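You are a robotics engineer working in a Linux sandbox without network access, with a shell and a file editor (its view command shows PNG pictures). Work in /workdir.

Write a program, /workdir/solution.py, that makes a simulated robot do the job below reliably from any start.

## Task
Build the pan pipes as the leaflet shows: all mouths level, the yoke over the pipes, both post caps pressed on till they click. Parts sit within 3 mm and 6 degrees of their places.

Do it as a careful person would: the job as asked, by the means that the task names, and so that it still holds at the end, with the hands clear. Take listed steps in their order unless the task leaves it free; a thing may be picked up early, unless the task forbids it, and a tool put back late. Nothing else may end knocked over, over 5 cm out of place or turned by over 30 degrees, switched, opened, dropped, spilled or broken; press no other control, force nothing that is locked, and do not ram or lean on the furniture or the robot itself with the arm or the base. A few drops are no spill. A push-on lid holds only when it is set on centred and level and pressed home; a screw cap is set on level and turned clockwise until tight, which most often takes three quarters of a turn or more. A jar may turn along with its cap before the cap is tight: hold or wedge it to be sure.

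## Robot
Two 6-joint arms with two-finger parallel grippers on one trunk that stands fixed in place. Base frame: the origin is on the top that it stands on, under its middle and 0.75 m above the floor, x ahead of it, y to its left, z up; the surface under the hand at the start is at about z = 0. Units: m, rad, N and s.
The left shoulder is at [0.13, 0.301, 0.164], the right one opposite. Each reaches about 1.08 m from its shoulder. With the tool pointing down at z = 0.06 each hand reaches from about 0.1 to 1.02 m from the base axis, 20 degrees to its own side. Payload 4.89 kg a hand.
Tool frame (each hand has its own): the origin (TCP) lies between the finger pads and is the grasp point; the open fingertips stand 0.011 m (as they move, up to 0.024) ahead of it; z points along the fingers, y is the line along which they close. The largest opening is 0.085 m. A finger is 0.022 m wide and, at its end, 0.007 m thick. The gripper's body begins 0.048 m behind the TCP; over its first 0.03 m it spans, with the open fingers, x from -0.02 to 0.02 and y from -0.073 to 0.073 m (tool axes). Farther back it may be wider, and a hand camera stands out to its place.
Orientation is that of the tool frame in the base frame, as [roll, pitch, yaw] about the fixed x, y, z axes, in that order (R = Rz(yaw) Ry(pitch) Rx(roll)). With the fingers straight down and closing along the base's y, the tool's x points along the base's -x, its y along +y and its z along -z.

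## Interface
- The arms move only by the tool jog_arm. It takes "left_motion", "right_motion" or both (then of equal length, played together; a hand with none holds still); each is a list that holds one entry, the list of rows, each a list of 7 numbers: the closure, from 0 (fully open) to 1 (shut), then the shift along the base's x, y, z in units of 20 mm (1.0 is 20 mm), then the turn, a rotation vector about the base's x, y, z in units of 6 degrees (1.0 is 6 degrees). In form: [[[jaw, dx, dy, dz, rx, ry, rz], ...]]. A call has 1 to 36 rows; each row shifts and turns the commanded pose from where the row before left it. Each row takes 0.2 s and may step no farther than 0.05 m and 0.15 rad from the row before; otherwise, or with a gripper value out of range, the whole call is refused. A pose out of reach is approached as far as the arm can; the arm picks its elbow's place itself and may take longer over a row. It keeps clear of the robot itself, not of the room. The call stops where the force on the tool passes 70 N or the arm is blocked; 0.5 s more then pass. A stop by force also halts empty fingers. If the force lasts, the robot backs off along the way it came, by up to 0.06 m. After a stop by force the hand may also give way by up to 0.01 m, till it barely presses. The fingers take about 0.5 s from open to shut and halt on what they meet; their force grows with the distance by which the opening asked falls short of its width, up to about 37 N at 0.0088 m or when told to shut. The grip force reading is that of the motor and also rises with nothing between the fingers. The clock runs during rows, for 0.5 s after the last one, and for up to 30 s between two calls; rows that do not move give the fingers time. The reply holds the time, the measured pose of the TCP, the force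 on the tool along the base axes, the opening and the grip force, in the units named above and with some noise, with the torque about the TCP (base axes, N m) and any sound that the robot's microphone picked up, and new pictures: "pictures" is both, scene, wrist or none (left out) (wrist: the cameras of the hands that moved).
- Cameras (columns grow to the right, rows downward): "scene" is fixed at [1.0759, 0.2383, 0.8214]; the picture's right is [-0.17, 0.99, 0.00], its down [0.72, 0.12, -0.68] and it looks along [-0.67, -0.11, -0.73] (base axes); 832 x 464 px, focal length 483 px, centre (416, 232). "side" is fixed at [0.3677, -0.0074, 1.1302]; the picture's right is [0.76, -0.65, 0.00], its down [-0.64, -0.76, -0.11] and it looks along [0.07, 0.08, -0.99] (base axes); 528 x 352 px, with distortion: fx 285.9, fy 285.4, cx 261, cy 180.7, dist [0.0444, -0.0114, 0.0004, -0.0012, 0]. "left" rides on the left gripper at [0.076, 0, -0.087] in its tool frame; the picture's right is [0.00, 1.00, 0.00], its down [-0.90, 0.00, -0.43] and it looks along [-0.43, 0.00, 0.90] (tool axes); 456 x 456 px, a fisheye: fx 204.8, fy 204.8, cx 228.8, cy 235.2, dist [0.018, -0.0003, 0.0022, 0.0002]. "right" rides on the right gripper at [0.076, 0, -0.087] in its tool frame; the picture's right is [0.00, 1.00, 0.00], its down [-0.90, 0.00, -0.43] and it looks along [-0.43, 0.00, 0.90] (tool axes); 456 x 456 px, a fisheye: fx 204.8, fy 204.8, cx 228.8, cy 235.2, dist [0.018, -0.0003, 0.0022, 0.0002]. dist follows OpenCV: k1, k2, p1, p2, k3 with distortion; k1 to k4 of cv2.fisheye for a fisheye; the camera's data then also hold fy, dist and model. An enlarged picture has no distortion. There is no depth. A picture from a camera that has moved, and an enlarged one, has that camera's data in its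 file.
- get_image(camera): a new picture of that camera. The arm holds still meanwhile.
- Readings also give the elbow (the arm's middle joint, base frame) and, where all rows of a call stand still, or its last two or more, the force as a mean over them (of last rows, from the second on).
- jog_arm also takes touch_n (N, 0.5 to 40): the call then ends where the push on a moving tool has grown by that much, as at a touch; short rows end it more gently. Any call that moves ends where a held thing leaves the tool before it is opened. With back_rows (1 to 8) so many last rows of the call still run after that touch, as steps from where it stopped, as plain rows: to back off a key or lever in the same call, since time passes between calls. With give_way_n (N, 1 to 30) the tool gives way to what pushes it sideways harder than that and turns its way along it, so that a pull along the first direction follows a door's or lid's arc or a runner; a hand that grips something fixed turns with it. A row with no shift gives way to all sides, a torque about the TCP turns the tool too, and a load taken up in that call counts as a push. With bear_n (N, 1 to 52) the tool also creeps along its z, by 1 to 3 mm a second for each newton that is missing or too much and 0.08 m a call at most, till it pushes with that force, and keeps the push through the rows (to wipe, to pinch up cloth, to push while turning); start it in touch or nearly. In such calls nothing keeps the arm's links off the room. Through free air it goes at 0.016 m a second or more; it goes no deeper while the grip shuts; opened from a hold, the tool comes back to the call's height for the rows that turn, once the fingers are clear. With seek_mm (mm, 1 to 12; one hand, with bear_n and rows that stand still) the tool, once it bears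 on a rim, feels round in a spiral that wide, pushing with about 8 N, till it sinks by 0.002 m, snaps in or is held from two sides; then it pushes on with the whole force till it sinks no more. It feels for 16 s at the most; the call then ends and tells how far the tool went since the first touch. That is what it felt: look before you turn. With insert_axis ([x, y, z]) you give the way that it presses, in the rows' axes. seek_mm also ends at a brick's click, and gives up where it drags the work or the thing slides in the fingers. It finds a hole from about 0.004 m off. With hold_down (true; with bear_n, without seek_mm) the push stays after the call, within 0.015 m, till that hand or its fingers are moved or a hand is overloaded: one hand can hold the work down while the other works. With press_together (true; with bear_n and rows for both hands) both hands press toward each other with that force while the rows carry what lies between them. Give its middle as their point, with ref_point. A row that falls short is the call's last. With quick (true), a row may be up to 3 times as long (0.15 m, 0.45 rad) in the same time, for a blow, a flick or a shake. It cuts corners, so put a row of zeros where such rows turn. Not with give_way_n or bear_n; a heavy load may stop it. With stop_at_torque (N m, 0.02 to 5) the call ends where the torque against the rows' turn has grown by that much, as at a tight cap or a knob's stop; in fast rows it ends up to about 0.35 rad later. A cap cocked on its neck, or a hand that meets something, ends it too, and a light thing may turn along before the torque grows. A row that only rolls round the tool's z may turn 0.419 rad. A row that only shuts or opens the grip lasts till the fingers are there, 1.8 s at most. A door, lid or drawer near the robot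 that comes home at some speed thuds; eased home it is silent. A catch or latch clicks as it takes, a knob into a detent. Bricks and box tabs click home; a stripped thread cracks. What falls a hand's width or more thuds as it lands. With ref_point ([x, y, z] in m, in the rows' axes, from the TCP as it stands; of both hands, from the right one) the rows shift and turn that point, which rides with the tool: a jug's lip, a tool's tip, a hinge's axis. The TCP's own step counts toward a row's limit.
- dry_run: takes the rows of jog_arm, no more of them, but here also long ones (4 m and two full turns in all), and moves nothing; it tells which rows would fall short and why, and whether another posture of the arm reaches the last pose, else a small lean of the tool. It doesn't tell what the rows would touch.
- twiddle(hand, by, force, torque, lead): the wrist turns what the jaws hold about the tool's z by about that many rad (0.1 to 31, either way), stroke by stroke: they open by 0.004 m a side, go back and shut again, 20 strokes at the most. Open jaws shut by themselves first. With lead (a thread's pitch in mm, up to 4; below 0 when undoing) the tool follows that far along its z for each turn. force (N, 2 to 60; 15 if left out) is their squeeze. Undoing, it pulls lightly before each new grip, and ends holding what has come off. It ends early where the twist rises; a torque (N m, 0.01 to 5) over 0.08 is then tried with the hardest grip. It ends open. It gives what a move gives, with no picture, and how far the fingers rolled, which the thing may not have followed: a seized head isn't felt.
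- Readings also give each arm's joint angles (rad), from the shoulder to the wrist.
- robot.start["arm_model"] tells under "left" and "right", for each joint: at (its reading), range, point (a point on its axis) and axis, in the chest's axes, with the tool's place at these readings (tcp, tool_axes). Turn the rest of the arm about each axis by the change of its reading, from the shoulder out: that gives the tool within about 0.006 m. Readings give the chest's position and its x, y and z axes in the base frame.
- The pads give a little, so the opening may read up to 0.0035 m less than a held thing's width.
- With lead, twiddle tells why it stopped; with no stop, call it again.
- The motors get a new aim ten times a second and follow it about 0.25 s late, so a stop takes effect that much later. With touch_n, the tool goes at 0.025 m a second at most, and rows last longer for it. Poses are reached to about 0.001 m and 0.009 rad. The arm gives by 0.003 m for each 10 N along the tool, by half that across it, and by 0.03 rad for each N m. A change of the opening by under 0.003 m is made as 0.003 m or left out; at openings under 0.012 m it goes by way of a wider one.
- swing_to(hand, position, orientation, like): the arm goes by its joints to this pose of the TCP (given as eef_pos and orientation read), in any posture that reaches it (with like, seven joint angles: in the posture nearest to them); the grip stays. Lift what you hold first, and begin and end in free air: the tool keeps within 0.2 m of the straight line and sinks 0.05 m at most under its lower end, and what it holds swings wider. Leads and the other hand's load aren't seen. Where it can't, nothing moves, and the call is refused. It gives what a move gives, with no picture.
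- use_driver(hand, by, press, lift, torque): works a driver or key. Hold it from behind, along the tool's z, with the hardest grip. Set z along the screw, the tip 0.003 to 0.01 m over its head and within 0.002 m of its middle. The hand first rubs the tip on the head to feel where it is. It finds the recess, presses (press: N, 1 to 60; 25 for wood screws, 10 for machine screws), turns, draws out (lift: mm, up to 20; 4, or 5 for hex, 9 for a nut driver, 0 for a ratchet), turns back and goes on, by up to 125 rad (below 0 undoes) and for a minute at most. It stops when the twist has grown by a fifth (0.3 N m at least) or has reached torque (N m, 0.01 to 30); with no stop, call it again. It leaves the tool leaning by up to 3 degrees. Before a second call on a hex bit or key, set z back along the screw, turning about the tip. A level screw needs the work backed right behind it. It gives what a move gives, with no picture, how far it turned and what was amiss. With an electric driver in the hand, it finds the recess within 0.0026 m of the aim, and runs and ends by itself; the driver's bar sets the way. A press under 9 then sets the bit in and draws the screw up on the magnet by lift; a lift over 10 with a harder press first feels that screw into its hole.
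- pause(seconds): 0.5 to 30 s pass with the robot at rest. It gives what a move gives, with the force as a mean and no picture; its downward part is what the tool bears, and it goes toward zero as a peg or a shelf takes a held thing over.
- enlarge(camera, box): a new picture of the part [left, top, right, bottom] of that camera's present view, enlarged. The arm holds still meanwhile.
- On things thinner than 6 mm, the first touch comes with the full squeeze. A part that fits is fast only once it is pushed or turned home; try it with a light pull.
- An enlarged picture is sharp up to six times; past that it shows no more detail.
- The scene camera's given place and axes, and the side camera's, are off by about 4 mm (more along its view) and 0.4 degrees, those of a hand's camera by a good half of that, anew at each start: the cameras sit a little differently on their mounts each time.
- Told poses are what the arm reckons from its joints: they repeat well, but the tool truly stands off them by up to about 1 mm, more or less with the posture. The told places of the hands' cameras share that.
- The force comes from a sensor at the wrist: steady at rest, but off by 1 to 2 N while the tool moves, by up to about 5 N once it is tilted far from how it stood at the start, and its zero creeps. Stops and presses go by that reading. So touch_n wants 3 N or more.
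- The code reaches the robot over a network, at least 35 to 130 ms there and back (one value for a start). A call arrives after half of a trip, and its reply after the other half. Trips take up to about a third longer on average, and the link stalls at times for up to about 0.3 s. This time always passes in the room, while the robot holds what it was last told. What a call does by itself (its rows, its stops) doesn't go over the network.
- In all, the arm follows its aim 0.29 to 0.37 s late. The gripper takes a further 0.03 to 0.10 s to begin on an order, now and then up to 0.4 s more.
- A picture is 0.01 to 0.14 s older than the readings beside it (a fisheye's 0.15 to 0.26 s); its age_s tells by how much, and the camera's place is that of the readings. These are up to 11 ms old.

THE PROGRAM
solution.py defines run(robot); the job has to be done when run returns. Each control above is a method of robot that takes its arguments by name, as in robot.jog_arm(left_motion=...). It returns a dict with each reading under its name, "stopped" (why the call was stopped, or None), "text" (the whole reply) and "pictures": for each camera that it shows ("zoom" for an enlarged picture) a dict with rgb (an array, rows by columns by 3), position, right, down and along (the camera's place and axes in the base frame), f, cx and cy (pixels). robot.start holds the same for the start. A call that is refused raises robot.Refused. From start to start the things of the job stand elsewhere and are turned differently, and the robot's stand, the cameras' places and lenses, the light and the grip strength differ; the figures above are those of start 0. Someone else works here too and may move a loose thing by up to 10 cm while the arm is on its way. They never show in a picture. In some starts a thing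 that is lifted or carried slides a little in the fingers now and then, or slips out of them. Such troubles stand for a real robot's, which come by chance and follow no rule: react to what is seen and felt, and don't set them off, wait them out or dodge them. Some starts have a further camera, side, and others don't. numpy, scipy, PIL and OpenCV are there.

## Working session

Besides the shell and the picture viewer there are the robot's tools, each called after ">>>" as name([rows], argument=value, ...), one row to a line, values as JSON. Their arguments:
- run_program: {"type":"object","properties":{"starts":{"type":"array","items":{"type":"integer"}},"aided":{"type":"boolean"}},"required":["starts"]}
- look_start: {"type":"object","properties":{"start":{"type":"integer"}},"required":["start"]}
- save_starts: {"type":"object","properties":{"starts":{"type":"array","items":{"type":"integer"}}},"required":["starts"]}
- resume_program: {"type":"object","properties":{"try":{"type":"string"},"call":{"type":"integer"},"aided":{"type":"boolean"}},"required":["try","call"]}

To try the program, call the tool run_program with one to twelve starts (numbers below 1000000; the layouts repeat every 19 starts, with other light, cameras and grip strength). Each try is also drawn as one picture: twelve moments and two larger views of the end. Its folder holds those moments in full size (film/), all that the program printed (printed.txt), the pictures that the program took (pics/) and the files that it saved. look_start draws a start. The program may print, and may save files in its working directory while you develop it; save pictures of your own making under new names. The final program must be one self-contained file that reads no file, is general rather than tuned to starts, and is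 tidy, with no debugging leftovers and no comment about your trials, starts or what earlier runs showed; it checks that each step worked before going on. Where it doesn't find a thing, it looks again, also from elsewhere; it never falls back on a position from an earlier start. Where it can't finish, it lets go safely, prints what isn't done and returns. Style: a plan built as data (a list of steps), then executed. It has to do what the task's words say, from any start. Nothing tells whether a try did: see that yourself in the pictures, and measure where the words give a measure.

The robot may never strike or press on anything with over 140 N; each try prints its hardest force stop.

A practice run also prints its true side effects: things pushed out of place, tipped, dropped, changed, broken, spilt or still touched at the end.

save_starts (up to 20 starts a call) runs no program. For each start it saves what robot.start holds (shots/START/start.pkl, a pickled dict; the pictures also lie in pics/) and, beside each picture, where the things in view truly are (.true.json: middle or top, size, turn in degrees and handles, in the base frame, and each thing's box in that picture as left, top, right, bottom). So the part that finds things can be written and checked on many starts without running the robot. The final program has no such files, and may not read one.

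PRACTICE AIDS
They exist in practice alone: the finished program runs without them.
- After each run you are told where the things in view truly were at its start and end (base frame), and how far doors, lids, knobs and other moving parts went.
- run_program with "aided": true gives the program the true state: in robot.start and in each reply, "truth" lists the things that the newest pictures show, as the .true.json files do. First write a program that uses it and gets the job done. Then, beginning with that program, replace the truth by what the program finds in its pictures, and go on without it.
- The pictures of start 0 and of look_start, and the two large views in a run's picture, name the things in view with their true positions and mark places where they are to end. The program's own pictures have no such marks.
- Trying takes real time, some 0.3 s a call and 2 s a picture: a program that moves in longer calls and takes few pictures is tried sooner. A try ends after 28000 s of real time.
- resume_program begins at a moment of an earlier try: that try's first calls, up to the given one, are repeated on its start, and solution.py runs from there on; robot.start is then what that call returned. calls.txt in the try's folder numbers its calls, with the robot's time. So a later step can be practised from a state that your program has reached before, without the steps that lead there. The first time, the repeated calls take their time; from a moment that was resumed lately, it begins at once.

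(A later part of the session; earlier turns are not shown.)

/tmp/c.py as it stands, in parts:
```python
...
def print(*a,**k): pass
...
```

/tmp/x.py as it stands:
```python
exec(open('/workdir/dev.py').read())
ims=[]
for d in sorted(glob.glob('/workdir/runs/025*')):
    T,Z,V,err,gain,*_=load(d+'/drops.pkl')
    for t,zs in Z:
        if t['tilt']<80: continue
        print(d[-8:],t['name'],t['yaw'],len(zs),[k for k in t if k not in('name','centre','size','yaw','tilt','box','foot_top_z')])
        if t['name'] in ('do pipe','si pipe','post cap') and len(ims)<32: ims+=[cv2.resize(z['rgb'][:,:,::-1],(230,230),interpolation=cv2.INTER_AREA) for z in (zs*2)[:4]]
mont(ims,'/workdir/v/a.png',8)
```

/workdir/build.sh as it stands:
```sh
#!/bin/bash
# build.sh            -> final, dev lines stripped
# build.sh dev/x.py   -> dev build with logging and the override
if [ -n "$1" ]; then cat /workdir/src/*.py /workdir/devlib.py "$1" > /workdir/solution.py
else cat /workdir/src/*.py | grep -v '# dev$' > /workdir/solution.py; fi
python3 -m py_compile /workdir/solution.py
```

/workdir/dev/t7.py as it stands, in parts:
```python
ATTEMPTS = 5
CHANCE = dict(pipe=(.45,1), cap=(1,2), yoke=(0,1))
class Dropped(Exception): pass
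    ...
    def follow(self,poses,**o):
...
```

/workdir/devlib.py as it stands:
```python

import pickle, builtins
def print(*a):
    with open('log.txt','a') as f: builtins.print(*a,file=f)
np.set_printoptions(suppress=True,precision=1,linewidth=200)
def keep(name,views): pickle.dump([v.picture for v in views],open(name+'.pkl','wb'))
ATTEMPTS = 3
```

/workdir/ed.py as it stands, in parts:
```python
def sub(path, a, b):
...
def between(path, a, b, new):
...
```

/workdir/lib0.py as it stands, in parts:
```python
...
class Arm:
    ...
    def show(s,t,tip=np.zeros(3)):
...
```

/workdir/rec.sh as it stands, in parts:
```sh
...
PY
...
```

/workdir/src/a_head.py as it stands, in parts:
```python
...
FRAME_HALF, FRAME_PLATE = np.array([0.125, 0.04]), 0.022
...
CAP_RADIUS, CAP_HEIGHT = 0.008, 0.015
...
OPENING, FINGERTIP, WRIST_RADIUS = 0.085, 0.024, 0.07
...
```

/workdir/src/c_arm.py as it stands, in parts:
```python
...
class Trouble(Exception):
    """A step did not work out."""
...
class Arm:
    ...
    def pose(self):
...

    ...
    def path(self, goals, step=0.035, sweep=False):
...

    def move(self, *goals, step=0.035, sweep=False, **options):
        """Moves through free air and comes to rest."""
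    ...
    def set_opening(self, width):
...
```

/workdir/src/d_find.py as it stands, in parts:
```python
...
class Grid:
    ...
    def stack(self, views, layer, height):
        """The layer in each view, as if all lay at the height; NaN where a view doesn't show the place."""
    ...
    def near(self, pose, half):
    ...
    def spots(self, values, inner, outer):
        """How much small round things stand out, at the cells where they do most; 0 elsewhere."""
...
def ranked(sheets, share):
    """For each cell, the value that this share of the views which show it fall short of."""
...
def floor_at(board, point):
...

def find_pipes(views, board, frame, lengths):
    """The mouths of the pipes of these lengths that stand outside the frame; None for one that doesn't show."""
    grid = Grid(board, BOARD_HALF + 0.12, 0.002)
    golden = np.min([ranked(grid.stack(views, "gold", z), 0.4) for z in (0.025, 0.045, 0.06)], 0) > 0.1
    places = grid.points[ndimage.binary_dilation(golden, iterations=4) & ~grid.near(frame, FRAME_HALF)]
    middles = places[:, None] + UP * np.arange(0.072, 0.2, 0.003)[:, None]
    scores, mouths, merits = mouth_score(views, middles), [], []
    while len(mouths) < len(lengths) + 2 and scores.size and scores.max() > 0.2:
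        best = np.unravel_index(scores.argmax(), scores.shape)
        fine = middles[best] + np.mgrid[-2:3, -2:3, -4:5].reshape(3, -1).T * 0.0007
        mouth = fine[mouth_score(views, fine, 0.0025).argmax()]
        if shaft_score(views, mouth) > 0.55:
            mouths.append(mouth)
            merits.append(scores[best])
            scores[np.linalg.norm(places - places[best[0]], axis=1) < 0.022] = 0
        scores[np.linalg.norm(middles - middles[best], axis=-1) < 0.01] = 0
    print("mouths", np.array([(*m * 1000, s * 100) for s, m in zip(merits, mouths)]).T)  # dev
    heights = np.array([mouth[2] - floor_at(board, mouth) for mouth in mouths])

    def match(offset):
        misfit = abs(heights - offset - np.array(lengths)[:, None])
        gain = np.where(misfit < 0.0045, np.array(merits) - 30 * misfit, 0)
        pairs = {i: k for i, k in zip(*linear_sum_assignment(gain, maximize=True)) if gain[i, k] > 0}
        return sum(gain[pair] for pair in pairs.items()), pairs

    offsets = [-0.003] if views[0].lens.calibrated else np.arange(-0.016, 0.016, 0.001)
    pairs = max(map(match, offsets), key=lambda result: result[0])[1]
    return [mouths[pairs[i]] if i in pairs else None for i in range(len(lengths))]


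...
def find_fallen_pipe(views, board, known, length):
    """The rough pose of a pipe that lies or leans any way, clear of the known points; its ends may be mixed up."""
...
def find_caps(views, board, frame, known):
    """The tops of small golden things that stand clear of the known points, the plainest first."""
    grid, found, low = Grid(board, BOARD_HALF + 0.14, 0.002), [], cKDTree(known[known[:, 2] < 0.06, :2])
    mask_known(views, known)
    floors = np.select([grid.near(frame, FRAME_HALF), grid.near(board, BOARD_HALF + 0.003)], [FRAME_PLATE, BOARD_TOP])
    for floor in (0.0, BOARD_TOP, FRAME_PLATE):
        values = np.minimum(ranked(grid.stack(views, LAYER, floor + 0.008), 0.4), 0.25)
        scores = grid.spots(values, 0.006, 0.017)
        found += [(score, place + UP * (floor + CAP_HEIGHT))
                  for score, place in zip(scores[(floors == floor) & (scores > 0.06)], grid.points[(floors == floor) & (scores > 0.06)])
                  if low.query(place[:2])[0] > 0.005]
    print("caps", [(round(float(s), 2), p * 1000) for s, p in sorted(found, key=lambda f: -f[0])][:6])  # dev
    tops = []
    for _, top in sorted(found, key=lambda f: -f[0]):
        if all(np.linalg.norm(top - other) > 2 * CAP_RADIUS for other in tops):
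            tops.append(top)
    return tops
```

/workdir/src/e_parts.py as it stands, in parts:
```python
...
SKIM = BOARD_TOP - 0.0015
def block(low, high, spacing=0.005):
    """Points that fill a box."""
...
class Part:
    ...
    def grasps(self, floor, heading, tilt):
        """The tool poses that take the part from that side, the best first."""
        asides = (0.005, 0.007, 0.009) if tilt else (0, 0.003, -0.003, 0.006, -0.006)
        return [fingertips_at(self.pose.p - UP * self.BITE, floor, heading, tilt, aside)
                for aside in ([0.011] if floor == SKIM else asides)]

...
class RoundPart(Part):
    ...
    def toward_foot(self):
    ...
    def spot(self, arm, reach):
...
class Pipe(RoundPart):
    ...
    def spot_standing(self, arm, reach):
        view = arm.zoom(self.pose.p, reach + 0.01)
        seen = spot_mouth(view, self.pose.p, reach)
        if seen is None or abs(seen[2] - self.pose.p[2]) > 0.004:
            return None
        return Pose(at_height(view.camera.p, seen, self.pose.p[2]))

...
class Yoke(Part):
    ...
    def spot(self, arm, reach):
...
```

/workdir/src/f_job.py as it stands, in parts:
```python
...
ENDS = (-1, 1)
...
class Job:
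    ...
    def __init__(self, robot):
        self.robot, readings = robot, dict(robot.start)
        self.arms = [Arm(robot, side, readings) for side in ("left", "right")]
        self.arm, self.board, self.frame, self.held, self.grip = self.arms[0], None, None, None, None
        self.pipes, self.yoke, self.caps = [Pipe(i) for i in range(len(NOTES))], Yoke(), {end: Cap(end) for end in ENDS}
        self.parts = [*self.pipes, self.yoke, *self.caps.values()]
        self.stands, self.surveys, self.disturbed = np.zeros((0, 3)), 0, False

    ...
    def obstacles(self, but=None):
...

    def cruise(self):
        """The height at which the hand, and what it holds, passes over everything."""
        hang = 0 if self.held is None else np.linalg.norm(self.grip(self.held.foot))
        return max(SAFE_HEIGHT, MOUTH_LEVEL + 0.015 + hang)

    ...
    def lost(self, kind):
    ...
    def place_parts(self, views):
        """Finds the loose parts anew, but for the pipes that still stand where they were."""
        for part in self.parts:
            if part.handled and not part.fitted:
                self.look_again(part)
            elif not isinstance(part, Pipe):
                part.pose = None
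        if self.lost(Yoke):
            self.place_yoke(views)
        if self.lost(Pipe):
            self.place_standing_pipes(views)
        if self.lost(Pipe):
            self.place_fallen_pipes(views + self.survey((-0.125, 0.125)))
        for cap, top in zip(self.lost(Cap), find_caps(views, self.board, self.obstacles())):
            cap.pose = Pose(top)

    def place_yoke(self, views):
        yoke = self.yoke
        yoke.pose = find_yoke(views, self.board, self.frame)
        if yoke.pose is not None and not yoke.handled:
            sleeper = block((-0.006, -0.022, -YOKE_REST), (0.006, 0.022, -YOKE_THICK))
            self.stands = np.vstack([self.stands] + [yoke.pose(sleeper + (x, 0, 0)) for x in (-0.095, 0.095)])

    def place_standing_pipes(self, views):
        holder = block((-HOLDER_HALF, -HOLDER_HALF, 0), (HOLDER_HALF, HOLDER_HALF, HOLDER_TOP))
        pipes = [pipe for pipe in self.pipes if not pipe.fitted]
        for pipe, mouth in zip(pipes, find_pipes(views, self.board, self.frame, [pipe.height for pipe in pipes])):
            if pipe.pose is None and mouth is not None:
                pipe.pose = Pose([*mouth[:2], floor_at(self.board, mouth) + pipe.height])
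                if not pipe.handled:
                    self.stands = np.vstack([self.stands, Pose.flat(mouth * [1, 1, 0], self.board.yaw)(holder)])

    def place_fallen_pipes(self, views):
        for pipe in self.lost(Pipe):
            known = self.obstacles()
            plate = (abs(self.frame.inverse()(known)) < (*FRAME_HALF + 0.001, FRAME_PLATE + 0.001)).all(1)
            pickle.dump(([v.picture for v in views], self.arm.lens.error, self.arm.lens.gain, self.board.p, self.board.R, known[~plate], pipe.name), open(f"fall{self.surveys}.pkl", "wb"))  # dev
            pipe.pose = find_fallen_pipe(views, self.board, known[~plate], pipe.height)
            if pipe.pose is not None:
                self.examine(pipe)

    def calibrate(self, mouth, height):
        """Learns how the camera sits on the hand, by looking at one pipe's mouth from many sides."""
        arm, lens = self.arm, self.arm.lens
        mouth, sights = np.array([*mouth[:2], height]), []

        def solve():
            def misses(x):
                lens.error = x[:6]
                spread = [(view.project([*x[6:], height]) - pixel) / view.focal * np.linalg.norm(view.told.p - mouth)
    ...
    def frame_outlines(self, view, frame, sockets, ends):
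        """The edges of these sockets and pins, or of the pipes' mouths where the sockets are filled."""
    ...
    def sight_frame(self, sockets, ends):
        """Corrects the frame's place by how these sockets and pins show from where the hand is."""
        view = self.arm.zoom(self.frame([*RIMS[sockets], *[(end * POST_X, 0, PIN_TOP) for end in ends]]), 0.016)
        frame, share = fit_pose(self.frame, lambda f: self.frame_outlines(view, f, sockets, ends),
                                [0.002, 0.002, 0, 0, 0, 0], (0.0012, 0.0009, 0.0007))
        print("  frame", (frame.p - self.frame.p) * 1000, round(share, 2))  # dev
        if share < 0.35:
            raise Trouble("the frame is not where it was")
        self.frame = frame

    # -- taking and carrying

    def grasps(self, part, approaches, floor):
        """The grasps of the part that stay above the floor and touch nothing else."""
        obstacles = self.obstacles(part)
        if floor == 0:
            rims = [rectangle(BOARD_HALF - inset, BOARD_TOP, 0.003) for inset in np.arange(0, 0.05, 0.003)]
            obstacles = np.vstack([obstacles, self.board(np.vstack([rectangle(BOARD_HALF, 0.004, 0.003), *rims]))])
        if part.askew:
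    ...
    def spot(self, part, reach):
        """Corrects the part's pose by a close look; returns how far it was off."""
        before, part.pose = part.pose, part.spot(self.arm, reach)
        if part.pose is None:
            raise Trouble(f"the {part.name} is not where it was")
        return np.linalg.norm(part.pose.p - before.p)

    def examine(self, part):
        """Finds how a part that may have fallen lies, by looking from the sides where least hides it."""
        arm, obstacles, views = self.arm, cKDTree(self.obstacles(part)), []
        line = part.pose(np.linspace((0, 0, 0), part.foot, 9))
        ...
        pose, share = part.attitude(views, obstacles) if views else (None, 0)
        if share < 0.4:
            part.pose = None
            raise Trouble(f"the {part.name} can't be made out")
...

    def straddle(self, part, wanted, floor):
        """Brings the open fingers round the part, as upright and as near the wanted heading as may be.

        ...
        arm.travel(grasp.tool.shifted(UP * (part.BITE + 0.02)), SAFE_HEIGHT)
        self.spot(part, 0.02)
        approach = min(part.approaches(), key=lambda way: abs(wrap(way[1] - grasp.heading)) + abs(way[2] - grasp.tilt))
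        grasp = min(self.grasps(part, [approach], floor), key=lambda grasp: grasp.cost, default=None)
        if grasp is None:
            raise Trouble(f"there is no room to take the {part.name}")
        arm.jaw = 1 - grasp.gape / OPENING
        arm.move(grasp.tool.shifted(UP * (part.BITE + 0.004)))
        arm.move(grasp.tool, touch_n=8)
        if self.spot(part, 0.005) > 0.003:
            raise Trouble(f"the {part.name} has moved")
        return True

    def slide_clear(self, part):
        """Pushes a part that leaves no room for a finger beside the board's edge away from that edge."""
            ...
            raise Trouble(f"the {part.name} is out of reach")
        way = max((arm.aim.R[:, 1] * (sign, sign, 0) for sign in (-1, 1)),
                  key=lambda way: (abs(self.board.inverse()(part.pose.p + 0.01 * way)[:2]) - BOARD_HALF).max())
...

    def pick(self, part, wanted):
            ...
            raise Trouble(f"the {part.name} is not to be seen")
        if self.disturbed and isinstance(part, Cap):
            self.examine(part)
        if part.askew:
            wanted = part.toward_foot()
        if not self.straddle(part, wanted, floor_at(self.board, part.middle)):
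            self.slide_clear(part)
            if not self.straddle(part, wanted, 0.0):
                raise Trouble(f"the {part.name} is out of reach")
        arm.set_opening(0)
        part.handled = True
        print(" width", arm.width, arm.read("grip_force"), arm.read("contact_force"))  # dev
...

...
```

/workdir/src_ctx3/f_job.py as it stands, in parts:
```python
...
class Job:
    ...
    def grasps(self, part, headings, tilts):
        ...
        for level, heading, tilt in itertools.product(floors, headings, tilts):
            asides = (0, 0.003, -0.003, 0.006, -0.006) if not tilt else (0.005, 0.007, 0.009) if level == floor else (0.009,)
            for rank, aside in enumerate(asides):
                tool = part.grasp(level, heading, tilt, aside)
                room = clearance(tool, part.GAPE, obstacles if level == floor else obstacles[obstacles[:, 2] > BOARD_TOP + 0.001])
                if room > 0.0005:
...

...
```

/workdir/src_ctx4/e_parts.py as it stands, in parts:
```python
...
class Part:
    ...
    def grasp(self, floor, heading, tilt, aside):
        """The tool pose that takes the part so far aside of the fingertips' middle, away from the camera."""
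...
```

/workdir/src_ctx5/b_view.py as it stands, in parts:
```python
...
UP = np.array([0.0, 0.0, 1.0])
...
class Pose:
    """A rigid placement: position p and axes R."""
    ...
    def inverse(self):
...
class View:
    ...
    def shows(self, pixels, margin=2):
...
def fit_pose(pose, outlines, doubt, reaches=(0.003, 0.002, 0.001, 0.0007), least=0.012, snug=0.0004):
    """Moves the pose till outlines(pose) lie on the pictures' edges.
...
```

```bash
cd /workdir && python3 - <<'EOF'
from ed import *
between('d_find.py','''        values = np.minimum(ranked(grid.stack(views, LAYER''','''    print("caps"''','''        values = np.minimum(ranked(grid.stack(views, "stray", floor + 0.008), 0.4), 0.25)
        scores = grid.spots(values, 0.006, 0.017) * (floors == floor)
        found += [(score, place + UP * (floor + CAP_HEIGHT))
                  for score, place in zip(scores[scores > 0.06], grid.points[scores > 0.06]) if low.query(place[:2])[0] > 0.005]
''')
sub('d_find.py','''def find_pipes(views, board, frame, lengths):
    """The mouths of the pipes of these lengths that stand outside the frame; None for one that doesn't show."""''',
'''def find_pipes(views, board, frame, lengths, others=()):
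    """The mouths of the pipes of these lengths that stand apart from the frame and the others; None where none shows."""''')
sub('d_find.py','''    places = grid.points[ndimage.binary_dilation(golden, iterations=4) & ~grid.near(frame, FRAME_HALF)]
''','''    taken = np.any([grid.near(frame, FRAME_HALF)] + [grid.near(pose, 0.014) for pose in others], 0)
    places = grid.points[ndimage.binary_dilation(golden, iterations=4) & ~taken]
''')
sub('e_parts.py','''        asides = (0.005, 0.007, 0.009) if tilt else (0, 0.003, -0.003, 0.006, -0.006)
''','''        asides = (0, 0.003, -0.003, 0.006, -0.006)
        if tilt:
            asides = sorted((0.005, 0.007, 0.009), key=lambda aside: abs(aside - 0.015 * tilt))
''')
sub('e_parts.py','abs(seen[2] - self.pose.p[2]) > 0.004:','abs(seen[2] - self.pose.p[2]) > max(0.004, 0.4 * reach):')
between('f_job.py','''        for cap, top in zip(self.lost(Cap)''','''    def place_yoke''','''        self.glints = find_caps(views, self.board, self.frame, self.landmarks())[:5]
        for cap in self.lost(Cap):
            cap.pose = Pose(self.glints.pop(0)) if self.glints else None

''')
between('f_job.py','''        pipes = [pipe for pipe in self.pipes if not pipe.fitted]''','''                pipe.pose = Pose([*mouth''','''        pipes, others = self.lost(Pipe), [pipe.pose for pipe in self.pipes if pipe.pose is not None]
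        for pipe, mouth in zip(pipes, find_pipes(views, self.board, self.frame, [pipe.height for pipe in pipes], others)):
            if mouth is not None:
''')
between('f_job.py','''            known = self.obstacles()
            plate =''','''    def calibrate''','''            pickle.dump(([v.picture for v in views], self.arm.lens.error, self.arm.lens.gain, self.board.p, self.board.R, self.landmarks(), pipe.name), open(f"fall{self.surveys}.pkl", "wb"))  # dev
            pipe.pose = find_fallen_pipe(views, self.board, self.landmarks(), pipe.height)
            if pipe.pose is not None:
                self.examine(pipe)

''')
sub('f_job.py','''    def cruise(self):''','''    def landmarks(self):
        """Points on all known things but the frame's plate, on which a lost part may lie."""
        points = self.obstacles()
        return points[(abs(self.frame.inverse()(points)) > (*FRAME_HALF + 0.001, FRAME_PLATE + 0.001)).any(1)]

    def cruise(self):''')
sub('f_job.py','self.stands, self.surveys, self.disturbed = np.zeros((0, 3)), 0, False','self.stands, self.glints, self.surveys, self.disturbed = np.zeros((0, 3)), [], 0, False')
between('f_job.py','''        if share < 0.4:
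            part.pose = None''','''    def straddle''','''        part.pose = pose if share > 0.4 else None
        if part.pose is not None and not part.askew:
            part.pose = Pose(pose.p)

''')
sub('f_job.py','''"""Finds how a part that may have fallen lies, by looking from the sides where least hides it."""''','''"""Finds how a part that may have fallen lies, if it is there, by looking from the sides where least hides it."""''')
between('f_job.py','''        if part.pose is None:
            raise Trouble(f"the {part.name} is not to be seen")''','''        arm.set_opening(0)
        part.handled''','''        if self.disturbed and isinstance(part, Cap):
            self.make_out(part)
        if part.pose is None:
            raise Trouble(f"the {part.name} is not to be seen")
        if part.askew:
            wanted = part.toward_foot()
        if not self.straddle(part, wanted, floor_at(self.board, part.middle)):
            self.straddle_at_edge(part, wanted)
''')
between('f_job.py','    def slide_clear','''        way = max(''','''    def straddle_at_edge(self, part, wanted):
        """Straddles a part that leaves no room for a finger beside the board's edge; a cap is first pushed off that edge."""
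        arm = self.arm
        inward = arm.base - part.pose.p
        if floor_at(self.board, part.middle) or not self.straddle(part, np.arctan2(inward[1], inward[0]), SKIM):
            raise Trouble(f"the {part.name} is out of reach")
        if not isinstance(part, Cap):
            return
''')
sub('f_job.py','''        self.spot(part, 0.02)

    def pick''','''        self.spot(part, 0.02)
        if not self.straddle(part, wanted, 0.0):
            raise Trouble(f"the {part.name} is out of reach")

    def make_out(self, cap):
        """Examines one golden spot after another, till one turns out to be a cap."""
        while cap.pose is not None:
            self.examine(cap)
            if cap.pose is not None or not self.glints:
                return
            cap.pose = Pose(self.glints.pop(0))

    def pick''')
sub('f_job.py','''        arm.move(grasp.tool, touch_n=8)
''','''        if arm.follow(arm.path([grasp.tool]) + [grasp.tool] * 4, touch_n=8)["stopped"]:
            tips = [arm.pose(block((-0.011, s * grasp.gape / 2, FINGERTIP), (0.011, s * (grasp.gape / 2 + 0.015), FINGERTIP)))
                    for s in ENDS]
            self.stands = np.vstack([self.stands, *tips])
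            raise Trouble(f"something lies in the way beside the {part.name}")
''')
between('f_job.py','''        frame, share = fit_pose(self.frame, lambda f''','''    # -- taking''','''        for reaches in ((0.0012, 0.0009, 0.0007), (0.003, 0.002, 0.001, 0.0007)):
            frame, share = fit_pose(self.frame, lambda f: self.frame_outlines(view, f, sockets, ends),
                                    [0.002, 0.002, 0, 0, 0, 0], reaches)
            print("  frame", (frame.p - self.frame.p) * 1000, round(share, 2))  # dev
            if share > 0.35:
                self.frame = frame
                return
        raise Trouble("the frame is not where it was")

''')
sub('g_run.py','ATTEMPTS = 5','ATTEMPTS = 8')
EOF
sed -n '/def set_down/,/def fit_pipe/p' src/f_job.py | tail -8; ./build.sh dev/t7.py
```

```text
        print(" down", (arm.pose.p - goal.p) * 1000, arm.read("contact_force"))  # dev
        self.release(rest, part.GAPE, 0.04)
        if part.askew and isinstance(part, Pipe):
            self.examine(part)

    # -- building

    def fit_pipe(self, index):
```

```bash
cd /workdir && sed -i 's/^ATTEMPTS = 5/ATTEMPTS = 6/; s/^CHANCE = .*/CHANCE = dict(pipe=(.2,1), cap=(1,2), yoke=(1,2))/' dev/t7.py && ./build.sh dev/t7.py
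```

```text
(no output)
```

>>> run_program(starts=[5,7,11,13], aided=true)

```text
start 5: the program ran to its end; ended at 1432 s after 903 calls; force stops 0; side effects: none; picture: runs/031_start5/film.png
truly, at the start (base frame, m): do pipe middle [0.405, 0.37, 0.096], turned -90.0 degrees; re pipe middle [0.305, -0.05, 0.087], turned -90.0 degrees; mi pipe middle [0.305, 0.44, 0.079], turned -90.0 degrees; fa pipe middle [0.405, -0.12, 0.075], turned -90.0 degrees; sol pipe middle [0.305, 0.37, 0.069], turned -90.0 degrees; la pipe middle [0.305, -0.19, 0.063], turned -90.0 degrees; si pipe middle [0.305, 0.51, 0.057], turned -90.0 degrees; high do pipe middle [0.405, -0.05, 0.055], turned -90.0 degrees; high re pipe middle [0.405, 0.44, 0.051], turned -90.0 degrees; pipe yoke middle [0.215, 0.16, 0.025], turned -90.0 degrees; post cap middle [0.172, 0.272, 0.017], turned 147.0 degrees; post cap middle [0.236, -0.1, 0.017], turned -54.0 degrees; pan pipe frame middle [0.36, 0.16, 0.09], turned -90.0 degrees; battery charger middle [0.578, 0.07, 0.014], turned -90.0 degrees; bar lamp cord middle [0.618, 0.665, 0.007]; bar lamp plug middle [0.745, 0.56, 0.075], turned -90.0 degrees
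truly, at the end (base frame, m): do pipe middle [0.36, 0.242, 0.11], turned -90.0 degrees; re pipe middle [0.36, 0.221, 0.119], turned -90.0 degrees; mi pipe middle [0.36, 0.201, 0.127], turned -34.0 degrees; fa pipe middle [0.361, 0.18, 0.131], turned -90.0 degrees; sol pipe middle [0.36, 0.16, 0.137], turned -91.0 degrees; la pipe middle [0.36, 0.139, 0.143], turned -90.0 degrees; si pipe middle [0.361, 0.119, 0.148], turned -90.0 degrees; high do pipe middle [0.36, 0.098, 0.151], turned -96.0 degrees; high re pipe middle [0.361, 0.078, 0.155], turned -90.0 degrees; pipe yoke middle [0.361, 0.16, 0.159], turned -90.0 degrees; post cap middle [0.36, 0.054, 0.171], turned -35.0 degrees; post cap middle [0.36, 0.266, 0.171], turned -134.0 degrees; pan pipe frame middle [0.36, 0.16, 0.09], turned -90.0 degrees; rubber stamp middle [0.23, -1.0, 0.034], turned -90.0 degrees; pan pipe work board middle [0.325, 0.16, 0.016], turned -90.0 degrees; record card middle [0.23, -0.867, 0.001], turned -86.0 degrees
truly, parts that move: electric pencil sharpener start key slides from 0 (shut) to 3 (open) mm: -0 at the start, -0 to -0 on the way, -0 at the end; electric pencil sharpener shavings drawer slides from 0 (shut) to 70 (open) mm: 0 at the start, 0 to 0 on the way, 0 at the end; label printer battery cover turns from 0 (shut) to 115 (open) degrees: 0 at the start, 0 to 0 on the way, 0 at the end; label printer letter q key slides from 0 (shut) to 3 (open) mm: -0 at the start, -0 to -0 on the way, -0 at the end; label printer letter w key slides from 0 (shut) to 3 (open) mm: -0 at the start, -0 to -0 on the way, -0 at the end; label printer letter a key slides from 0 (shut) to 3 (open) mm: -0 at the start, -0 to -0 on the way, -0 at the end; card terminal six key slides from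 0 (shut) to 3 (open) mm: -0 at the start, -0 to -0 on the way, -0 at the end; label printer letter z key slides from 0 (shut) to 3 (open) mm: -0 at the start, -0 to -0 on the way, -0 at the end

start 7: the program ran to its end; ended at 842 s after 478 calls; force stops 0; side effects: none; picture: runs/031_start7/film.png
truly, at the start (base frame, m): do pipe middle [0.405, 0.52, 0.096], turned -90.0 degrees; re pipe middle [0.305, 0.1, 0.087], turned -90.0 degrees; mi pipe middle [0.305, 0.59, 0.079], turned -90.0 degrees; fa pipe middle [0.405, 0.03, 0.075], turned -90.0 degrees; sol pipe middle [0.305, 0.52, 0.069], turned -90.0 degrees; la pipe middle [0.305, -0.04, 0.063], turned -90.0 degrees; si pipe middle [0.305, 0.66, 0.057], turned -90.0 degrees; high do pipe middle [0.405, 0.1, 0.055], turned -90.0 degrees; high re pipe middle [0.405, 0.59, 0.051], turned -90.0 degrees; pipe yoke middle [0.215, 0.31, 0.025], turned -90.0 degrees; post cap middle [0.397, 0.688, 0.017], turned -120.0 degrees; post cap middle [0.289, 0.205, 0.017], turned 69.0 degrees; electric pencil sharpener start key middle [0.555, 0.462, 0.112], slid to -0.0 (shut 0.0, open 0.003); label printer battery cover middle [0.351, -0.155, 0.032], turned to 0.0 degrees (shut 0.0, open 115.0); label printer letter q key middle [0.285, -0.132, 0.026], slid to -0.0 (shut 0.0, open 0.003); label printer letter w key middle [0.285, -0.149, 0.026], slid to -0.0 (shut 0.0, open 0.003)
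truly, at the end (base frame, m): do pipe middle [0.36, 0.392, 0.11], turned -90.0 degrees; re pipe middle [0.36, 0.372, 0.119], turned -90.0 degrees; mi pipe middle [0.36, 0.351, 0.127], turned -90.0 degrees; fa pipe middle [0.36, 0.33, 0.131], turned -90.0 degrees; sol pipe middle [0.36, 0.31, 0.137], turned -90.0 degrees; la pipe middle [0.36, 0.29, 0.143], turned -90.0 degrees; si pipe middle [0.36, 0.269, 0.148], turned -90.0 degrees; high do pipe middle [0.36, 0.249, 0.151], turned -90.0 degrees; high re pipe middle [0.36, 0.228, 0.155], turned -53.0 degrees; pipe yoke middle [0.318, 0.309, 0.026], turned -93.0 degrees; post cap middle [0.397, 0.688, 0.017], turned -120.0 degrees; post cap middle [0.289, 0.205, 0.017], turned 69.0 degrees; electric pencil sharpener start key middle [0.555, 0.462, 0.112], slid to -0.0 (shut 0.0, open 0.003); pan pipe frame middle [0.36, 0.31, 0.09], turned -90.0 degrees; rubber stamp middle [0.23, -0.85, 0.034], turned -90.0 degrees; electric pencil sharpener middle [0.59, 0.45, 0.055], turned -90.0 degrees
truly, parts that move: electric pencil sharpener start key slides from 0 (shut) to 3 (open) mm: -0 at the start, -0 to -0 on the way, -0 at the end; label printer battery cover turns from 0 (shut) to 115 (open) degrees: 0 at the start, 0 to 0 on the way, 0 at the end; label printer letter q key slides from 0 (shut) to 3 (open) mm: -0 at the start, -0 to -0 on the way, -0 at the end; label printer letter w key slides from 0 (shut) to 3 (open) mm: -0 at the start, -0 to -0 on the way, -0 at the end; electric pencil sharpener shavings drawer slides from 0 (shut) to 70 (open) mm: 0 at the start, 0 to 0 on the way, 0 at the end; battery charger back bay spring slides from 0 (shut) to 3 (open) mm: -0 at the start, -0 to -0 on the way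, -0 at the end; label printer letter a key slides from 0 (shut) to 3 (open) mm: -0 at the start, -0 to -0 on the way, -0 at the end; label printer letter z key slides from 0 (shut) to 3 (open) mm: -0 at the start, -0 to -0 on the way, -0 at the end

start 11: the program ran to its end; ended at 702 s after 407 calls; force stops 0; side effects: none; picture: runs/031_start11/film.png
truly, at the start (base frame, m): do pipe middle [0.405, 0.32, 0.096], turned -90.0 degrees; re pipe middle [0.305, -0.1, 0.087], turned -90.0 degrees; mi pipe middle [0.305, 0.39, 0.079], turned -90.0 degrees; fa pipe middle [0.405, -0.17, 0.075], turned -90.0 degrees; sol pipe middle [0.305, 0.32, 0.069], turned -90.0 degrees; la pipe middle [0.305, -0.24, 0.063], turned -90.0 degrees; si pipe middle [0.305, 0.46, 0.057], turned -90.0 degrees; high do pipe middle [0.405, -0.1, 0.055], turned -90.0 degrees; high re pipe middle [0.405, 0.39, 0.051], turned -90.0 degrees; pipe yoke middle [0.215, 0.11, 0.025], turned -90.0 degrees; post cap middle [0.439, 0.34, 0.017], turned -115.0 degrees; post cap middle [0.168, 0.099, 0.017], turned 178.0 degrees; battery charger middle [0.578, 0.02, 0.014], turned -90.0 degrees; electric pencil sharpener start key middle [0.555, 0.262, 0.112], slid to -0.0 (shut 0.0, open 0.003); battery charger plug middle [0.745, -0.05, 0.075], turned -90.0 degrees; electric pencil sharpener middle [0.59, 0.25, 0.055], turned -90.0 degrees
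truly, at the end (base frame, m): do pipe middle [0.36, 0.192, 0.11], turned -90.0 degrees; re pipe middle [0.36, 0.172, 0.119], turned -111.0 degrees; mi pipe middle [0.36, 0.151, 0.127], turned -90.0 degrees; fa pipe middle [0.36, 0.131, 0.131], turned -90.0 degrees; sol pipe middle [0.36, 0.11, 0.137], turned -90.0 degrees; la pipe middle [0.467, 0.229, 0.017], turned -143.0 degrees; si pipe middle [0.305, 0.46, 0.057], turned -90.0 degrees; high do pipe middle [0.405, -0.1, 0.055], turned -90.0 degrees; high re pipe middle [0.405, 0.39, 0.051], turned -90.0 degrees; pipe yoke middle [0.215, 0.11, 0.025], turned -90.0 degrees; post cap middle [0.439, 0.34, 0.017], turned -116.0 degrees; post cap middle [0.168, 0.099, 0.017], turned 178.0 degrees; electric pencil sharpener start key middle [0.555, 0.262, 0.112], slid to -0.0 (shut 0.0, open 0.003); record card middle [0.23, -0.917, 0.001], turned -86.0 degrees; card terminal six key middle [0.259, -0.784, 0.028], slid to -0.0 (shut 0.0, open 0.003); card terminal three key middle [0.28, -0.784, 0.028], slid to -0.0 (shut 0.0, open 0.003)
truly, parts that move: electric pencil sharpener start key slides from 0 (shut) to 3 (open) mm: -0 at the start, -0 to -0 on the way, -0 at the end; electric pencil sharpener shavings drawer slides from 0 (shut) to 70 (open) mm: 0 at the start, 0 to 0 on the way, -0 at the end; label printer battery cover turns from 0 (shut) to 115 (open) degrees: 0 at the start, 0 to 0 on the way, 0 at the end; label printer letter q key slides from 0 (shut) to 3 (open) mm: -0 at the start, -0 to -0 on the way, -0 at the end; label printer letter w key slides from 0 (shut) to 3 (open) mm: -0 at the start, -0 to -0 on the way, -0 at the end; label printer letter a key slides from 0 (shut) to 3 (open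) mm: -0 at the start, -0 to -0 on the way, -0 at the end; card terminal six key slides from 0 (shut) to 3 (open) mm: -0 at the start, -0 to -0 on the way, -0 at the end; card terminal three key slides from 0 (shut) to 3 (open) mm: -0 at the start, -0 to -0 on the way, -0 at the end

start 13: the program ran to its end; ended at 465 s after 257 calls; force stops 0; side effects: pan pipe2 is still touched; picture: runs/031_start13/film.png
truly, at the start (base frame, m): do pipe middle [0.405, 0.37, 0.096], turned -90.0 degrees; re pipe middle [0.305, -0.05, 0.087], turned -90.0 degrees; mi pipe middle [0.305, 0.44, 0.079], turned -90.0 degrees; fa pipe middle [0.405, -0.12, 0.075], turned -90.0 degrees; sol pipe middle [0.305, 0.37, 0.069], turned -90.0 degrees; la pipe middle [0.305, -0.19, 0.063], turned -90.0 degrees; si pipe middle [0.305, 0.51, 0.057], turned -90.0 degrees; high do pipe middle [0.405, -0.05, 0.055], turned -90.0 degrees; high re pipe middle [0.405, 0.44, 0.051], turned -90.0 degrees; pipe yoke middle [0.215, 0.16, 0.025], turned -90.0 degrees; post cap middle [0.184, 0.433, 0.017], turned -4.0 degrees; post cap middle [0.429, 0.19, 0.017], turned -79.0 degrees; bar lamp arm middle [0.475, 0.946, 0.322], turned to -0.0 degrees (shut 0.0, open 50.0); bar lamp middle [0.475, 0.845, 0.142], turned 0.0 degrees; pan pipe frame middle [0.36, 0.16, 0.09], turned -90.0 degrees; bar lamp switch middle [0.44, 0.845, 0.023], turned to -0.0 degrees (shut 0.0, open 24.0)
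truly, at the end (base frame, m): do pipe middle [0.36, 0.242, 0.11], turned -90.0 degrees; re pipe middle [0.36, 0.221, 0.119], turned -90.0 degrees; mi pipe middle [0.4, 0.184, 0.297], turned -159.0 degrees; fa pipe middle [0.405, -0.12, 0.075], turned -90.0 degrees; sol pipe middle [0.305, 0.37, 0.069], turned -90.0 degrees; la pipe middle [0.305, -0.19, 0.063], turned -90.0 degrees; si pipe middle [0.305, 0.51, 0.057], turned -90.0 degrees; high do pipe middle [0.405, -0.05, 0.055], turned -90.0 degrees; high re pipe middle [0.405, 0.44, 0.051], turned -90.0 degrees; pipe yoke middle [0.215, 0.16, 0.025], turned -90.0 degrees; post cap middle [0.184, 0.433, 0.017], turned -4.0 degrees; post cap middle [0.429, 0.19, 0.017], turned -79.0 degrees; pan pipe frame middle [0.36, 0.16, 0.09], turned -90.0 degrees; electric pencil sharpener start key middle [0.555, 0.312, 0.112], slid to -0.0 (shut 0.0, open 0.003); pan pipe work board middle [0.325, 0.16, 0.016], turned -90.0 degrees; rubber stamp middle [0.23, -1.0, 0.034], turned -90.0 degrees
truly, parts that move: bar lamp arm turns from 0 (shut) to 50 (open) degrees: -0 at the start, -0 to -0 on the way, -0 at the end; bar lamp switch turns from 0 (shut) to 24 (open) degrees: -0 at the start, -0 to -0 on the way, -0 at the end; electric pencil sharpener start key slides from 0 (shut) to 3 (open) mm: -0 at the start, -0 to -0 on the way, -0 at the end; card terminal six key slides from 0 (shut) to 3 (open) mm: -0 at the start, -0 to -0 on the way, -0 at the end; electric pencil sharpener shavings drawer slides from 0 (shut) to 70 (open) mm: 0 at the start, 0 to 0 on the way, 0 at the end; label printer battery cover turns from 0 (shut) to 115 (open) degrees: 0 at the start, 0 to 0 on the way, 0 at the end; label printer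 letter q key slides from 0 (shut) to 3 (open) mm: -0 at the start, -0 to -0 on the way, -0 at the end; label printer letter w key slides from 0 (shut) to 3 (open) mm: -0 at the start, -0 to -0 on the way, -0 at the end
```

```bash
cd /workdir; ./rec.sh runs/031_* | grep -v " width \| down \["
```

```text
== runs/031_start11
3 DROP re pipe [ 304.5 -100.2 321.7]
3 DROP truth [ 305. -100. 87.] 0
3 grasp re pipe 270 0 0.12 9.0 38.0
4 !!: the mi pipe did not go in.
7 DROP la pipe [364.1 32.6 306.5]
7 DROP truth [467. 229. 17.] 90
7 grasp la pipe 278 0 0.13 9.0 38.0
7 !!: the la pipe is not where it was.
7 grasp la pipe 278 0 0.13 9.0 38.0
7 !!: the la pipe is not where it was.
7 grasp la pipe 270 0 0.14 9.0 38.0
7 !!: the la pipe is not where it was.
7 grasp la pipe 270 0 0.13 9.0 38.0
7 !!: the la pipe is not where it was.
7 grasp la pipe 292 0 0.12 9.0 38.0
7 !!: the la pipe is not where it was.
7 GAVE UP
7 DONE 701.8
== runs/031_start13
4 DROP mi pipe [304.9 439.6 339.8]
4 DROP truth [233. 474. 29.] 100
4 fallen [230.8 471.5 32.1] [-21.7 72.8] 0.77 317
4 attitude [232.6 474.3 29.3] 78.71 0.66 [0.00, 0.10]
4 grasp mi pipe 160 22 1.08 9.0 38.0
4 !!: there is no free place for the mi pipe.
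4 !!: there is no free place for the mi pipe.
4 !!: there is no free place for the mi pipe.
4 !!: there is no free place for the mi pipe.
4 !!: there is no free place for the mi pipe.
4 GAVE UP
4 Traceback (most recent call last):
4 File "solution.py", line 1807, in run
4 File "solution.py", line 1713, in let_go
4 File "solution.py", line 1587, in set_down
== runs/031_start5
4 DROP mi pipe [359.9 200.5 339.5]
4 DROP truth [360. 201. 127.] 0
4 caught mi pipe [-0. -0.2 -0.1] 0.0 1.0
6 DROP sol pipe [305.3 370.1 285.1]
6 DROP truth [305. 370. 69.] 0
6 grasp sol pipe 270 0 0.12 9.0 38.0
9 DROP high do pipe [359.8 98.6 290.8]
9 DROP truth [360. 98. 151.] 0
9 caught high do pipe [-0. -0.1 -0.6] 0.0 1.0
11 DROP yoke [241.1 156.5 260. ]
11 DROP truth [217. 164. 25.] 0
11 grasp yoke 270 0 0.18 9.0 46.0
11 DROP yoke [217.4 164.5 75. ]
11 DROP truth [218. 164. 25.] 0
11 grasp yoke 270 0 0.18 9.0 46.0
12 DROP post cap [327.7 29.3 260. ]
12 DROP truth [172. 272. 17.] 0
12 DROP truth [320. 12. 17.] 0
12 caught post cap [ 0. -0.1 0.4] 0.0 0.47
12 attitude [319.9 12.1 17.4] 0.0 up 82 side 44
12 grasp post cap 98 15 1.21 9.0 32.0
12 attitude [266. 9.7 17.5] 0.0 up 79 side 43
12 grasp post cap 90 0 0.16 9.0 32.0
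12 DROP post cap [266.2 9.3 260. ]
12 DROP truth [172. 272. 17.] 0
12 DROP truth [326. 1. 17.] 90
12 caught post cap [-0.1 -0.1 9.1] 0.0 0.5
12 attitude [326. 1.7 17.2] 89.99 up 32 side 75
12 grasp post cap 65 30 1.22 9.0 32.0
12 attitude [264.8 11.6 17.4] 89.99 up 22 side 58
12 grasp post cap 300 45 0.41 9.0 32.0
12 attitude [268. 5.8 17.3] 0.0 up 83 side 44
12 grasp post cap 90 0 0.16 9.0 32.0
14 DROP post cap [312.3 90.1 260. ]
14 DROP truth [296. 104. 17.] 0
14 DROP truth [360. 266. 171.] 0
14 caught post cap [ 0.4 -0.2 -0.8] 0.0 0.4
14 attitude [295.7 104.4 16.9] 0.0 up 72 side 43
14 grasp post cap 15 30 1.39 9.0 32.0
14 attitude [225.5 131.1 16.7] 0.0 up 80 side 44
14 grasp post cap 270 0 0.16 9.0 32.0
14 DROP post cap [225.6 131.2 228. ]
14 DROP truth [257. 100. 18.] 134
14 DROP truth [360. 266. 171.] 0
14 caught post cap [ 0.4 -0.1 3. ] 0.0 0.45
14 attitude [259.7 100.9 16.9] 89.99 up 36 side 45
14 grasp post cap 270 0 0.65 9.0 32.0
14 attitude [266.4 9.4 16.9] 89.99 up 33 side 40
14 grasp post cap 91 45 0.41 9.0 32.0
14 attitude [266.9 12.3 17.4] 89.99 up 21 side 64
14 grasp post cap 39 45 0.41 9.0 32.0
14 attitude [230. -27. 17.1] 0.0 up 84 side 43
14 grasp post cap 270 0 0.17 9.0 32.0
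16 DONE 1432.0
== runs/031_start7
10 DROP high re pipe [429.8 399.2 282.5]
10 DROP truth [430. 392. 51.] 1
10 grasp high re pipe 232 22 1.07 9.0 38.0
10 grasp high re pipe 270 0 0.12 9.0 38.0
11 DROP yoke [215.2 306.1 138.2]
11 DROP truth [216. 309. 25.] 0
11 grasp yoke 90 22 1.06 9.0 46.0
11 DROP yoke [325.3 306.1 227.9]
11 DROP truth [318. 309. 26.] 12
11 !!: the yoke is out of reach.
11 !!: the yoke is out of reach.
11 !!: the yoke is out of reach.
11 !!: the yoke is out of reach.
11 !!: the yoke is out of reach.
11 GAVE UP
11 DONE 841.9
```

```bash
cd /workdir; sed -n '/^STEP 4/,/^STEP 5/p' runs/031_start11/log.txt | cut -c1-150 | grep -v "^caps\|^find\|mouths\|^ \[" | head -40; sed -n '/^STEP 7/,$p' runs/031_start11/log.txt | cut -c1-150 | grep -v "^caps\|^find" | sed -n 5,32p; echo; sed -n '/^STEP 11/,$p' runs/031_start7/log.txt | cut -c1-150 | grep -v "^caps\|^find frame\|^frame" | head -34
```

```text
STEP 4 set in the mi pipe 217.1
 grasp mi pipe 270 0 0.12 9.0 38.0
  spot [-0.9  0.9  0. ] -0.1 0.54 1.0
  spot [-0.1 -0.7  0. ] 0.1 0.32 1.0
 width 0.0157 43.4 [ 0.3 -0.1  0.7]
 held 5 [-0.2 -0.1  0.2] [-0.8  1.4 -0. ] [-0.4 -0.2  0.2] 0.77 0.0157 0 0
 held 6 [ 0.3 -2.3  2.4] [10.5  0.1 -0. ] [ 0.3 -0.8  2.4] 0.89 0.0157 0 0
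  frame [0.3 0.  0. ] 0.93
 miss [0.5 0.8 0. ]
 miss [0.3 0.1 0. ]
 after [359.8 150.4  59.6] 2.7 None [-0.1 -0.3  2.8]
 after [359.9 150.4  59.6] 2.7 None [0.2 0.  2.8]
   again [-0.7  0.9 -2.1]
 held 7 [-0.4 -0.2  1.2] [-10.1  -3.5   0. ] [ 0.1 -1.6  1.2] 0.91 0.0157 0 0
  frame [-0.3  0.5  0. ] 0.92
 miss [ 0.7  0.7 -0. ]
 miss [ 0.1  0.3 -0. ]
 after [360.  150.9  60.5] 3.6 None [ 0.4 -1.1  2.4]
 after [360.1 150.8  60.5] 3.6 None [-0.1 -0.2  4.9]
 held 8 [ 0.6 -0.7  0.6] [-10.1   3.8   0. ] [ 0.  -2.1  0.6] 0.89 0.0157 0 0
  frame [ 0.4 -0.3  0. ] 0.92
 miss [ 0.9 -0.7 -0. ]
 miss [-0.2 -0.4 -0. ]
 after [360.2 151.6  78.8] 21.8 None [ 0.1 -0.1  3.3]
Trying to set in the mi pipe: the mi pipe did not go in.
frame [359.4 109.9   0. ] -89.98777109960157 0.85
 held 9 [-0.3  3.1 -2.6] [-12.2  -1.9  -0. ] [ 0.   1.3 -2.6] 0.75 0.0157 0 0
 held 10 [-0.2 -1.   0.9] [4.6 1.3 0. ] [-0.4 -0.4  0.9] 0.87 0.0157 0 0
  frame [0.  0.1 0. ] 0.93
 miss [-0.  -0.3  0. ]
 after [359.4 150.2  59.1] 2.1 None [ 0.2 -0.4  3.7]
 after [359.4 150.4  59.1] 2.1 None [ 0.6 -0.2  2.5]
  spot [0.6 0.1 0. ] -0.1 0.51 1.0
STEP 5 set in the fa pipe 347.1
 width 0.0157 44.2 [0.1 0.2 0.6]
DROP la pipe [364.1  32.6 306.5]
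DROP truth [467. 229.  17.] 90
frame [359.5 110.    0. ] -89.96031675429928 0.87
  caught la pipe [-0.1 -0.4  9.4] 0.0 0.16
mouths [[403.1 387.6 311.9]
 [298.3 328.2 379.8]
 [117.7 100.4 141.9]
 [ 26.   25.3  24.7]]
 grasp la pipe 278 0 0.13 9.0 38.0
  spot [  4.8 -17.2   0. ] -13.2 0.54 1.0
Trying to set in the la pipe: the la pipe is not where it was.
frame [359.5 109.8   0. ] -90.18935609047062 0.87
  caught la pipe [ 0.3  0.  -4. ] 0.0 0.17
mouths [[403.  308.  325.4]
 [314.3 -93.5 369.9]
 [117.9  83.8 101.8]
 [ 26.5  24.8  24.7]]
 grasp la pipe 278 0 0.13 9.0 38.0
Trying to set in the la pipe: the la pipe is not where it was.
frame [359.5 110.    0. ] -90.06257320944664 0.88
  caught la pipe [1.1 0.1 0.7] 0.0 0.17
mouths [[403.1 383.6 310.6]
 [301.6 334.2 385.8]
 [122.8 116.1 117.2]
 [ 26.   25.6  24.6]]
 grasp la pipe 270 0 0.14 9.0 38.0
  spot [12.6  3.5  0. ] -9.0 0.13 0.69

STEP 11 lay the yoke over the pipes 487.4
 grasp yoke 90 22 1.06 9.0 46.0
  yoke [215.2 310.5  29.6] -89.92636904613855 1.335990432382 0.81
  yoke [215.5 310.5  29.9] -89.84909614562982 1.3033131692313848 0.81
 width 0.0319 44.8 [-0.6 -0.7  0.4]
 held 19 [ 0.  -0.4 -0.8] [-0.   3.4 -3.2] [-0.  -0.4 -0.8] 0.84 0.0319 0 0
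DROP yoke [215.2 306.1 138.2]
DROP truth [216. 309.  25.] 0
  caught yoke [-0.2 -0.1 16.4] 2.6 0.22
find yoke [216.1 308.9  27.7] -89.76571508943334 0.2863849913944593 0.08189384 0.617096018735363
 grasp yoke 90 22 1.06 9.0 46.0
  yoke [216.  309.5  28.5] -89.6665290341831 0.8644841119704607 0.8
  yoke [216.  309.5  29.4] -89.61161383286378 1.0325439158376495 0.8
 width 0.0319 45.0 [-0.4 -0.6  0.5]
 held 20 [-0.4 -0.  -0.6] [-0.1  1.6 -1.9] [-0.4 -0.  -0.6] 0.81 0.0319 0 0
DROP yoke [325.3 306.1 227.9]
DROP truth [318. 309.  26.] 12
  caught yoke [-0.2 -0.6 42.5] 4.2 0.22
find yoke [313.7 310.4  26.7] -96.17734376541637 0.33333256439930375 0.07544978 0.13707165109034267
Trying to lay the yoke over the pipes: the yoke is out of reach.
  caught yoke [-0.2 -0.  16.5] 1.9 0.21
find yoke [313.2 309.7  25.6] -96.70491421837906 0.09955042635151047 0.074896015 0.10909090909090909
Trying to lay the yoke over the pipes: the yoke is out of reach.
  caught yoke [-0.4 -0.2 16.1] 2.0 0.21
find yoke [313.8 310.5  25.1] -96.21865000665707 0.44339268834191886 0.07591377 0.13111342351716962
Trying to lay the yoke over the pipes: the yoke is out of reach.
  caught yoke [-0.3 -0.1 15.7] 0.3 0.22
find yoke [311.5 307.5  23.2] -97.32498897940845 0.6545273786272355 0.07578509 0.13453815261044177
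Trying to lay the yoke over the pipes: the yoke is out of reach.
  caught yoke [-0.3 -0.2 16.6] 2.0 0.22
find yoke [312.4 310.1  28.3] -96.82992625030927 0.656622565817095 0.07560909 0.1416579223504722
Trying to lay the yoke over the pipes: the yoke is out of reach.
GAVE UP
DONE 841.9
```

```bash
cd /workdir && sed -n '/def free_place/,/# -- building/p' src/f_job.py; grep -n -A8 "attitude" runs/031_start13/log.txt | cut -c1-150 | head -14
```

```text
    def free_place(self, points, standing):
        """The tool pose that stands or lays the carried part on the nearest place where it can be taken well again.

        Returns it with the pose that the part will have, or None.
        """
        arm, part, obstacles = self.arm, self.held, cKDTree(points)
        tilt = max(tilt_of(leaning(0, 0 if standing else np.pi / 2) @ self.grip.R.T), part.LEAST_TILT)
        places = Grid(self.board, BOARD_HALF - 0.03, 0.02).points.reshape(-1, 3)
        places = places[np.linalg.norm(places - arm.base, axis=1) > 0.29]
        cramp = np.maximum(0.05 - cKDTree(points[:, :2]).query(places[:, :2])[0], 0)
        headings = np.r_[heading_of(arm.pose.R), np.radians(np.arange(30, 350, 30))]
        costs = (np.linalg.norm(places - arm.pose.p, axis=1) + 20 * cramp)[:, None] + 0.1 * abs(headings - headings[0])

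        def roomy(tool):
            return (tool(hand_points(part.GAPE))[:, 2].min() > BOARD_TOP and self.overhang(tool, part.GAPE) < 0.008
                    and clearance(tool, part.GAPE, points) > 0.01)

        for i, k in zip(*np.unravel_index(np.argsort(costs, None), costs.shape)):
            axes = tool_axes(headings[k], tilt)
            body = (Pose(R=axes) * self.grip)(part.body)
            goal = Pose(places[i] - [*body.mean(0)[:2], body[:, 2].min() - BOARD_TOP], axes)
            rest = goal * self.grip
            if (obstacles.query(rest(part.body))[0].min() < 0.015 or not roomy(goal)
                    or not all(floor_at(self.board, end) for end in (rest.p, rest(part.foot)))):
                continue
            part.pose = Pose.flat([*rest(part.foot)[:2], BOARD_TOP + part.height], rest.yaw) if standing else rest
            again = part.grasps(BOARD_TOP, *((headings[k], 0) if standing else (part.toward_foot(), np.pi / 4)))[0]
            if roomy(again) and all(self.attainable(tool, obstacles, self.cruise()) for tool in (again, goal)):
                return goal, part.pose
        return None

    def set_down(self):
        """Puts the carried part on the board, carrying it as low as may be."""
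        arm, part, points = self.arm, self.held, self.obstacles(self.held)
        found = (can_stand(self.grip.R) and self.free_place(points, True)) or (
            isinstance(part, RoundPart) and self.free_place(points, False))
        if not found:
            raise Trouble(f"there is no free place for the {part.name}")
        obstacles, (goal, rest) = cKDTree(points), found

        def roomy(tool):
            angles = arm.solve(tool)
            return (angles is not None and obstacles.query(arm.links(angles))[0].min() > WRIST_RADIUS
                    and clearance(tool, part.WIDTH, points) > 0.008 and self.overhang(tool, part.WIDTH) < 0.015
                    and obstacles.query((tool * self.grip)(part.body))[0].min() > 0.008)

        for height in (*np.arange(goal.p[2] + 0.03, self.cruise(), 0.03), self.cruise()):
            way = arm.arch(goal, height)
            if all(map(roomy, arm.route(*way[:2], 0.015, 0.1, sweep=True))) and not arm.objection(*way):
                break
        print(" set down", rest.p * 1000, np.degrees([rest.lean, heading_of(goal.R), tilt_of(goal.R)]), height)  # dev
        arm.travel(goal.shifted(UP * 0.02), height)
        arm.follow(arm.path([goal.shifted(-UP * 0.005)], 0.002), touch_n=4)
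        print(" down", (arm.pose.p - goal.p) * 1000, arm.read("contact_force"))  # dev
        self.release(rest, part.GAPE, 0.04)
        if part.askew and isinstance(part, Pipe):
            self.examine(part)

    # -- building
68:  attitude [232.6 474.3  29.3] 78.71078153684066 0.66 [0.003, 0.103]
69-caps [(0.3, array([186.6, 431.1,  24. ])), (0.28, array([429. , 189.5,  24. ])), (0.09, array([298.4, 557.3,  24. ])), (0.08, array([363.2,  35.4, 
70- grasp mi pipe 160 22 1.08 9.0 38.0
71-  lying 0.87
72-  lying 0.57
73- width 0.0152 40.7 [-0.4 -0.5 -0.4]
74-Trying to set in the mi pipe: there is no free place for the mi pipe.
75-find frame [360.  159.4   0. ] -89.90822960616894 0.13550238
76-frame [359.5 159.6   0. ] -90.02141613288748 0.85
```

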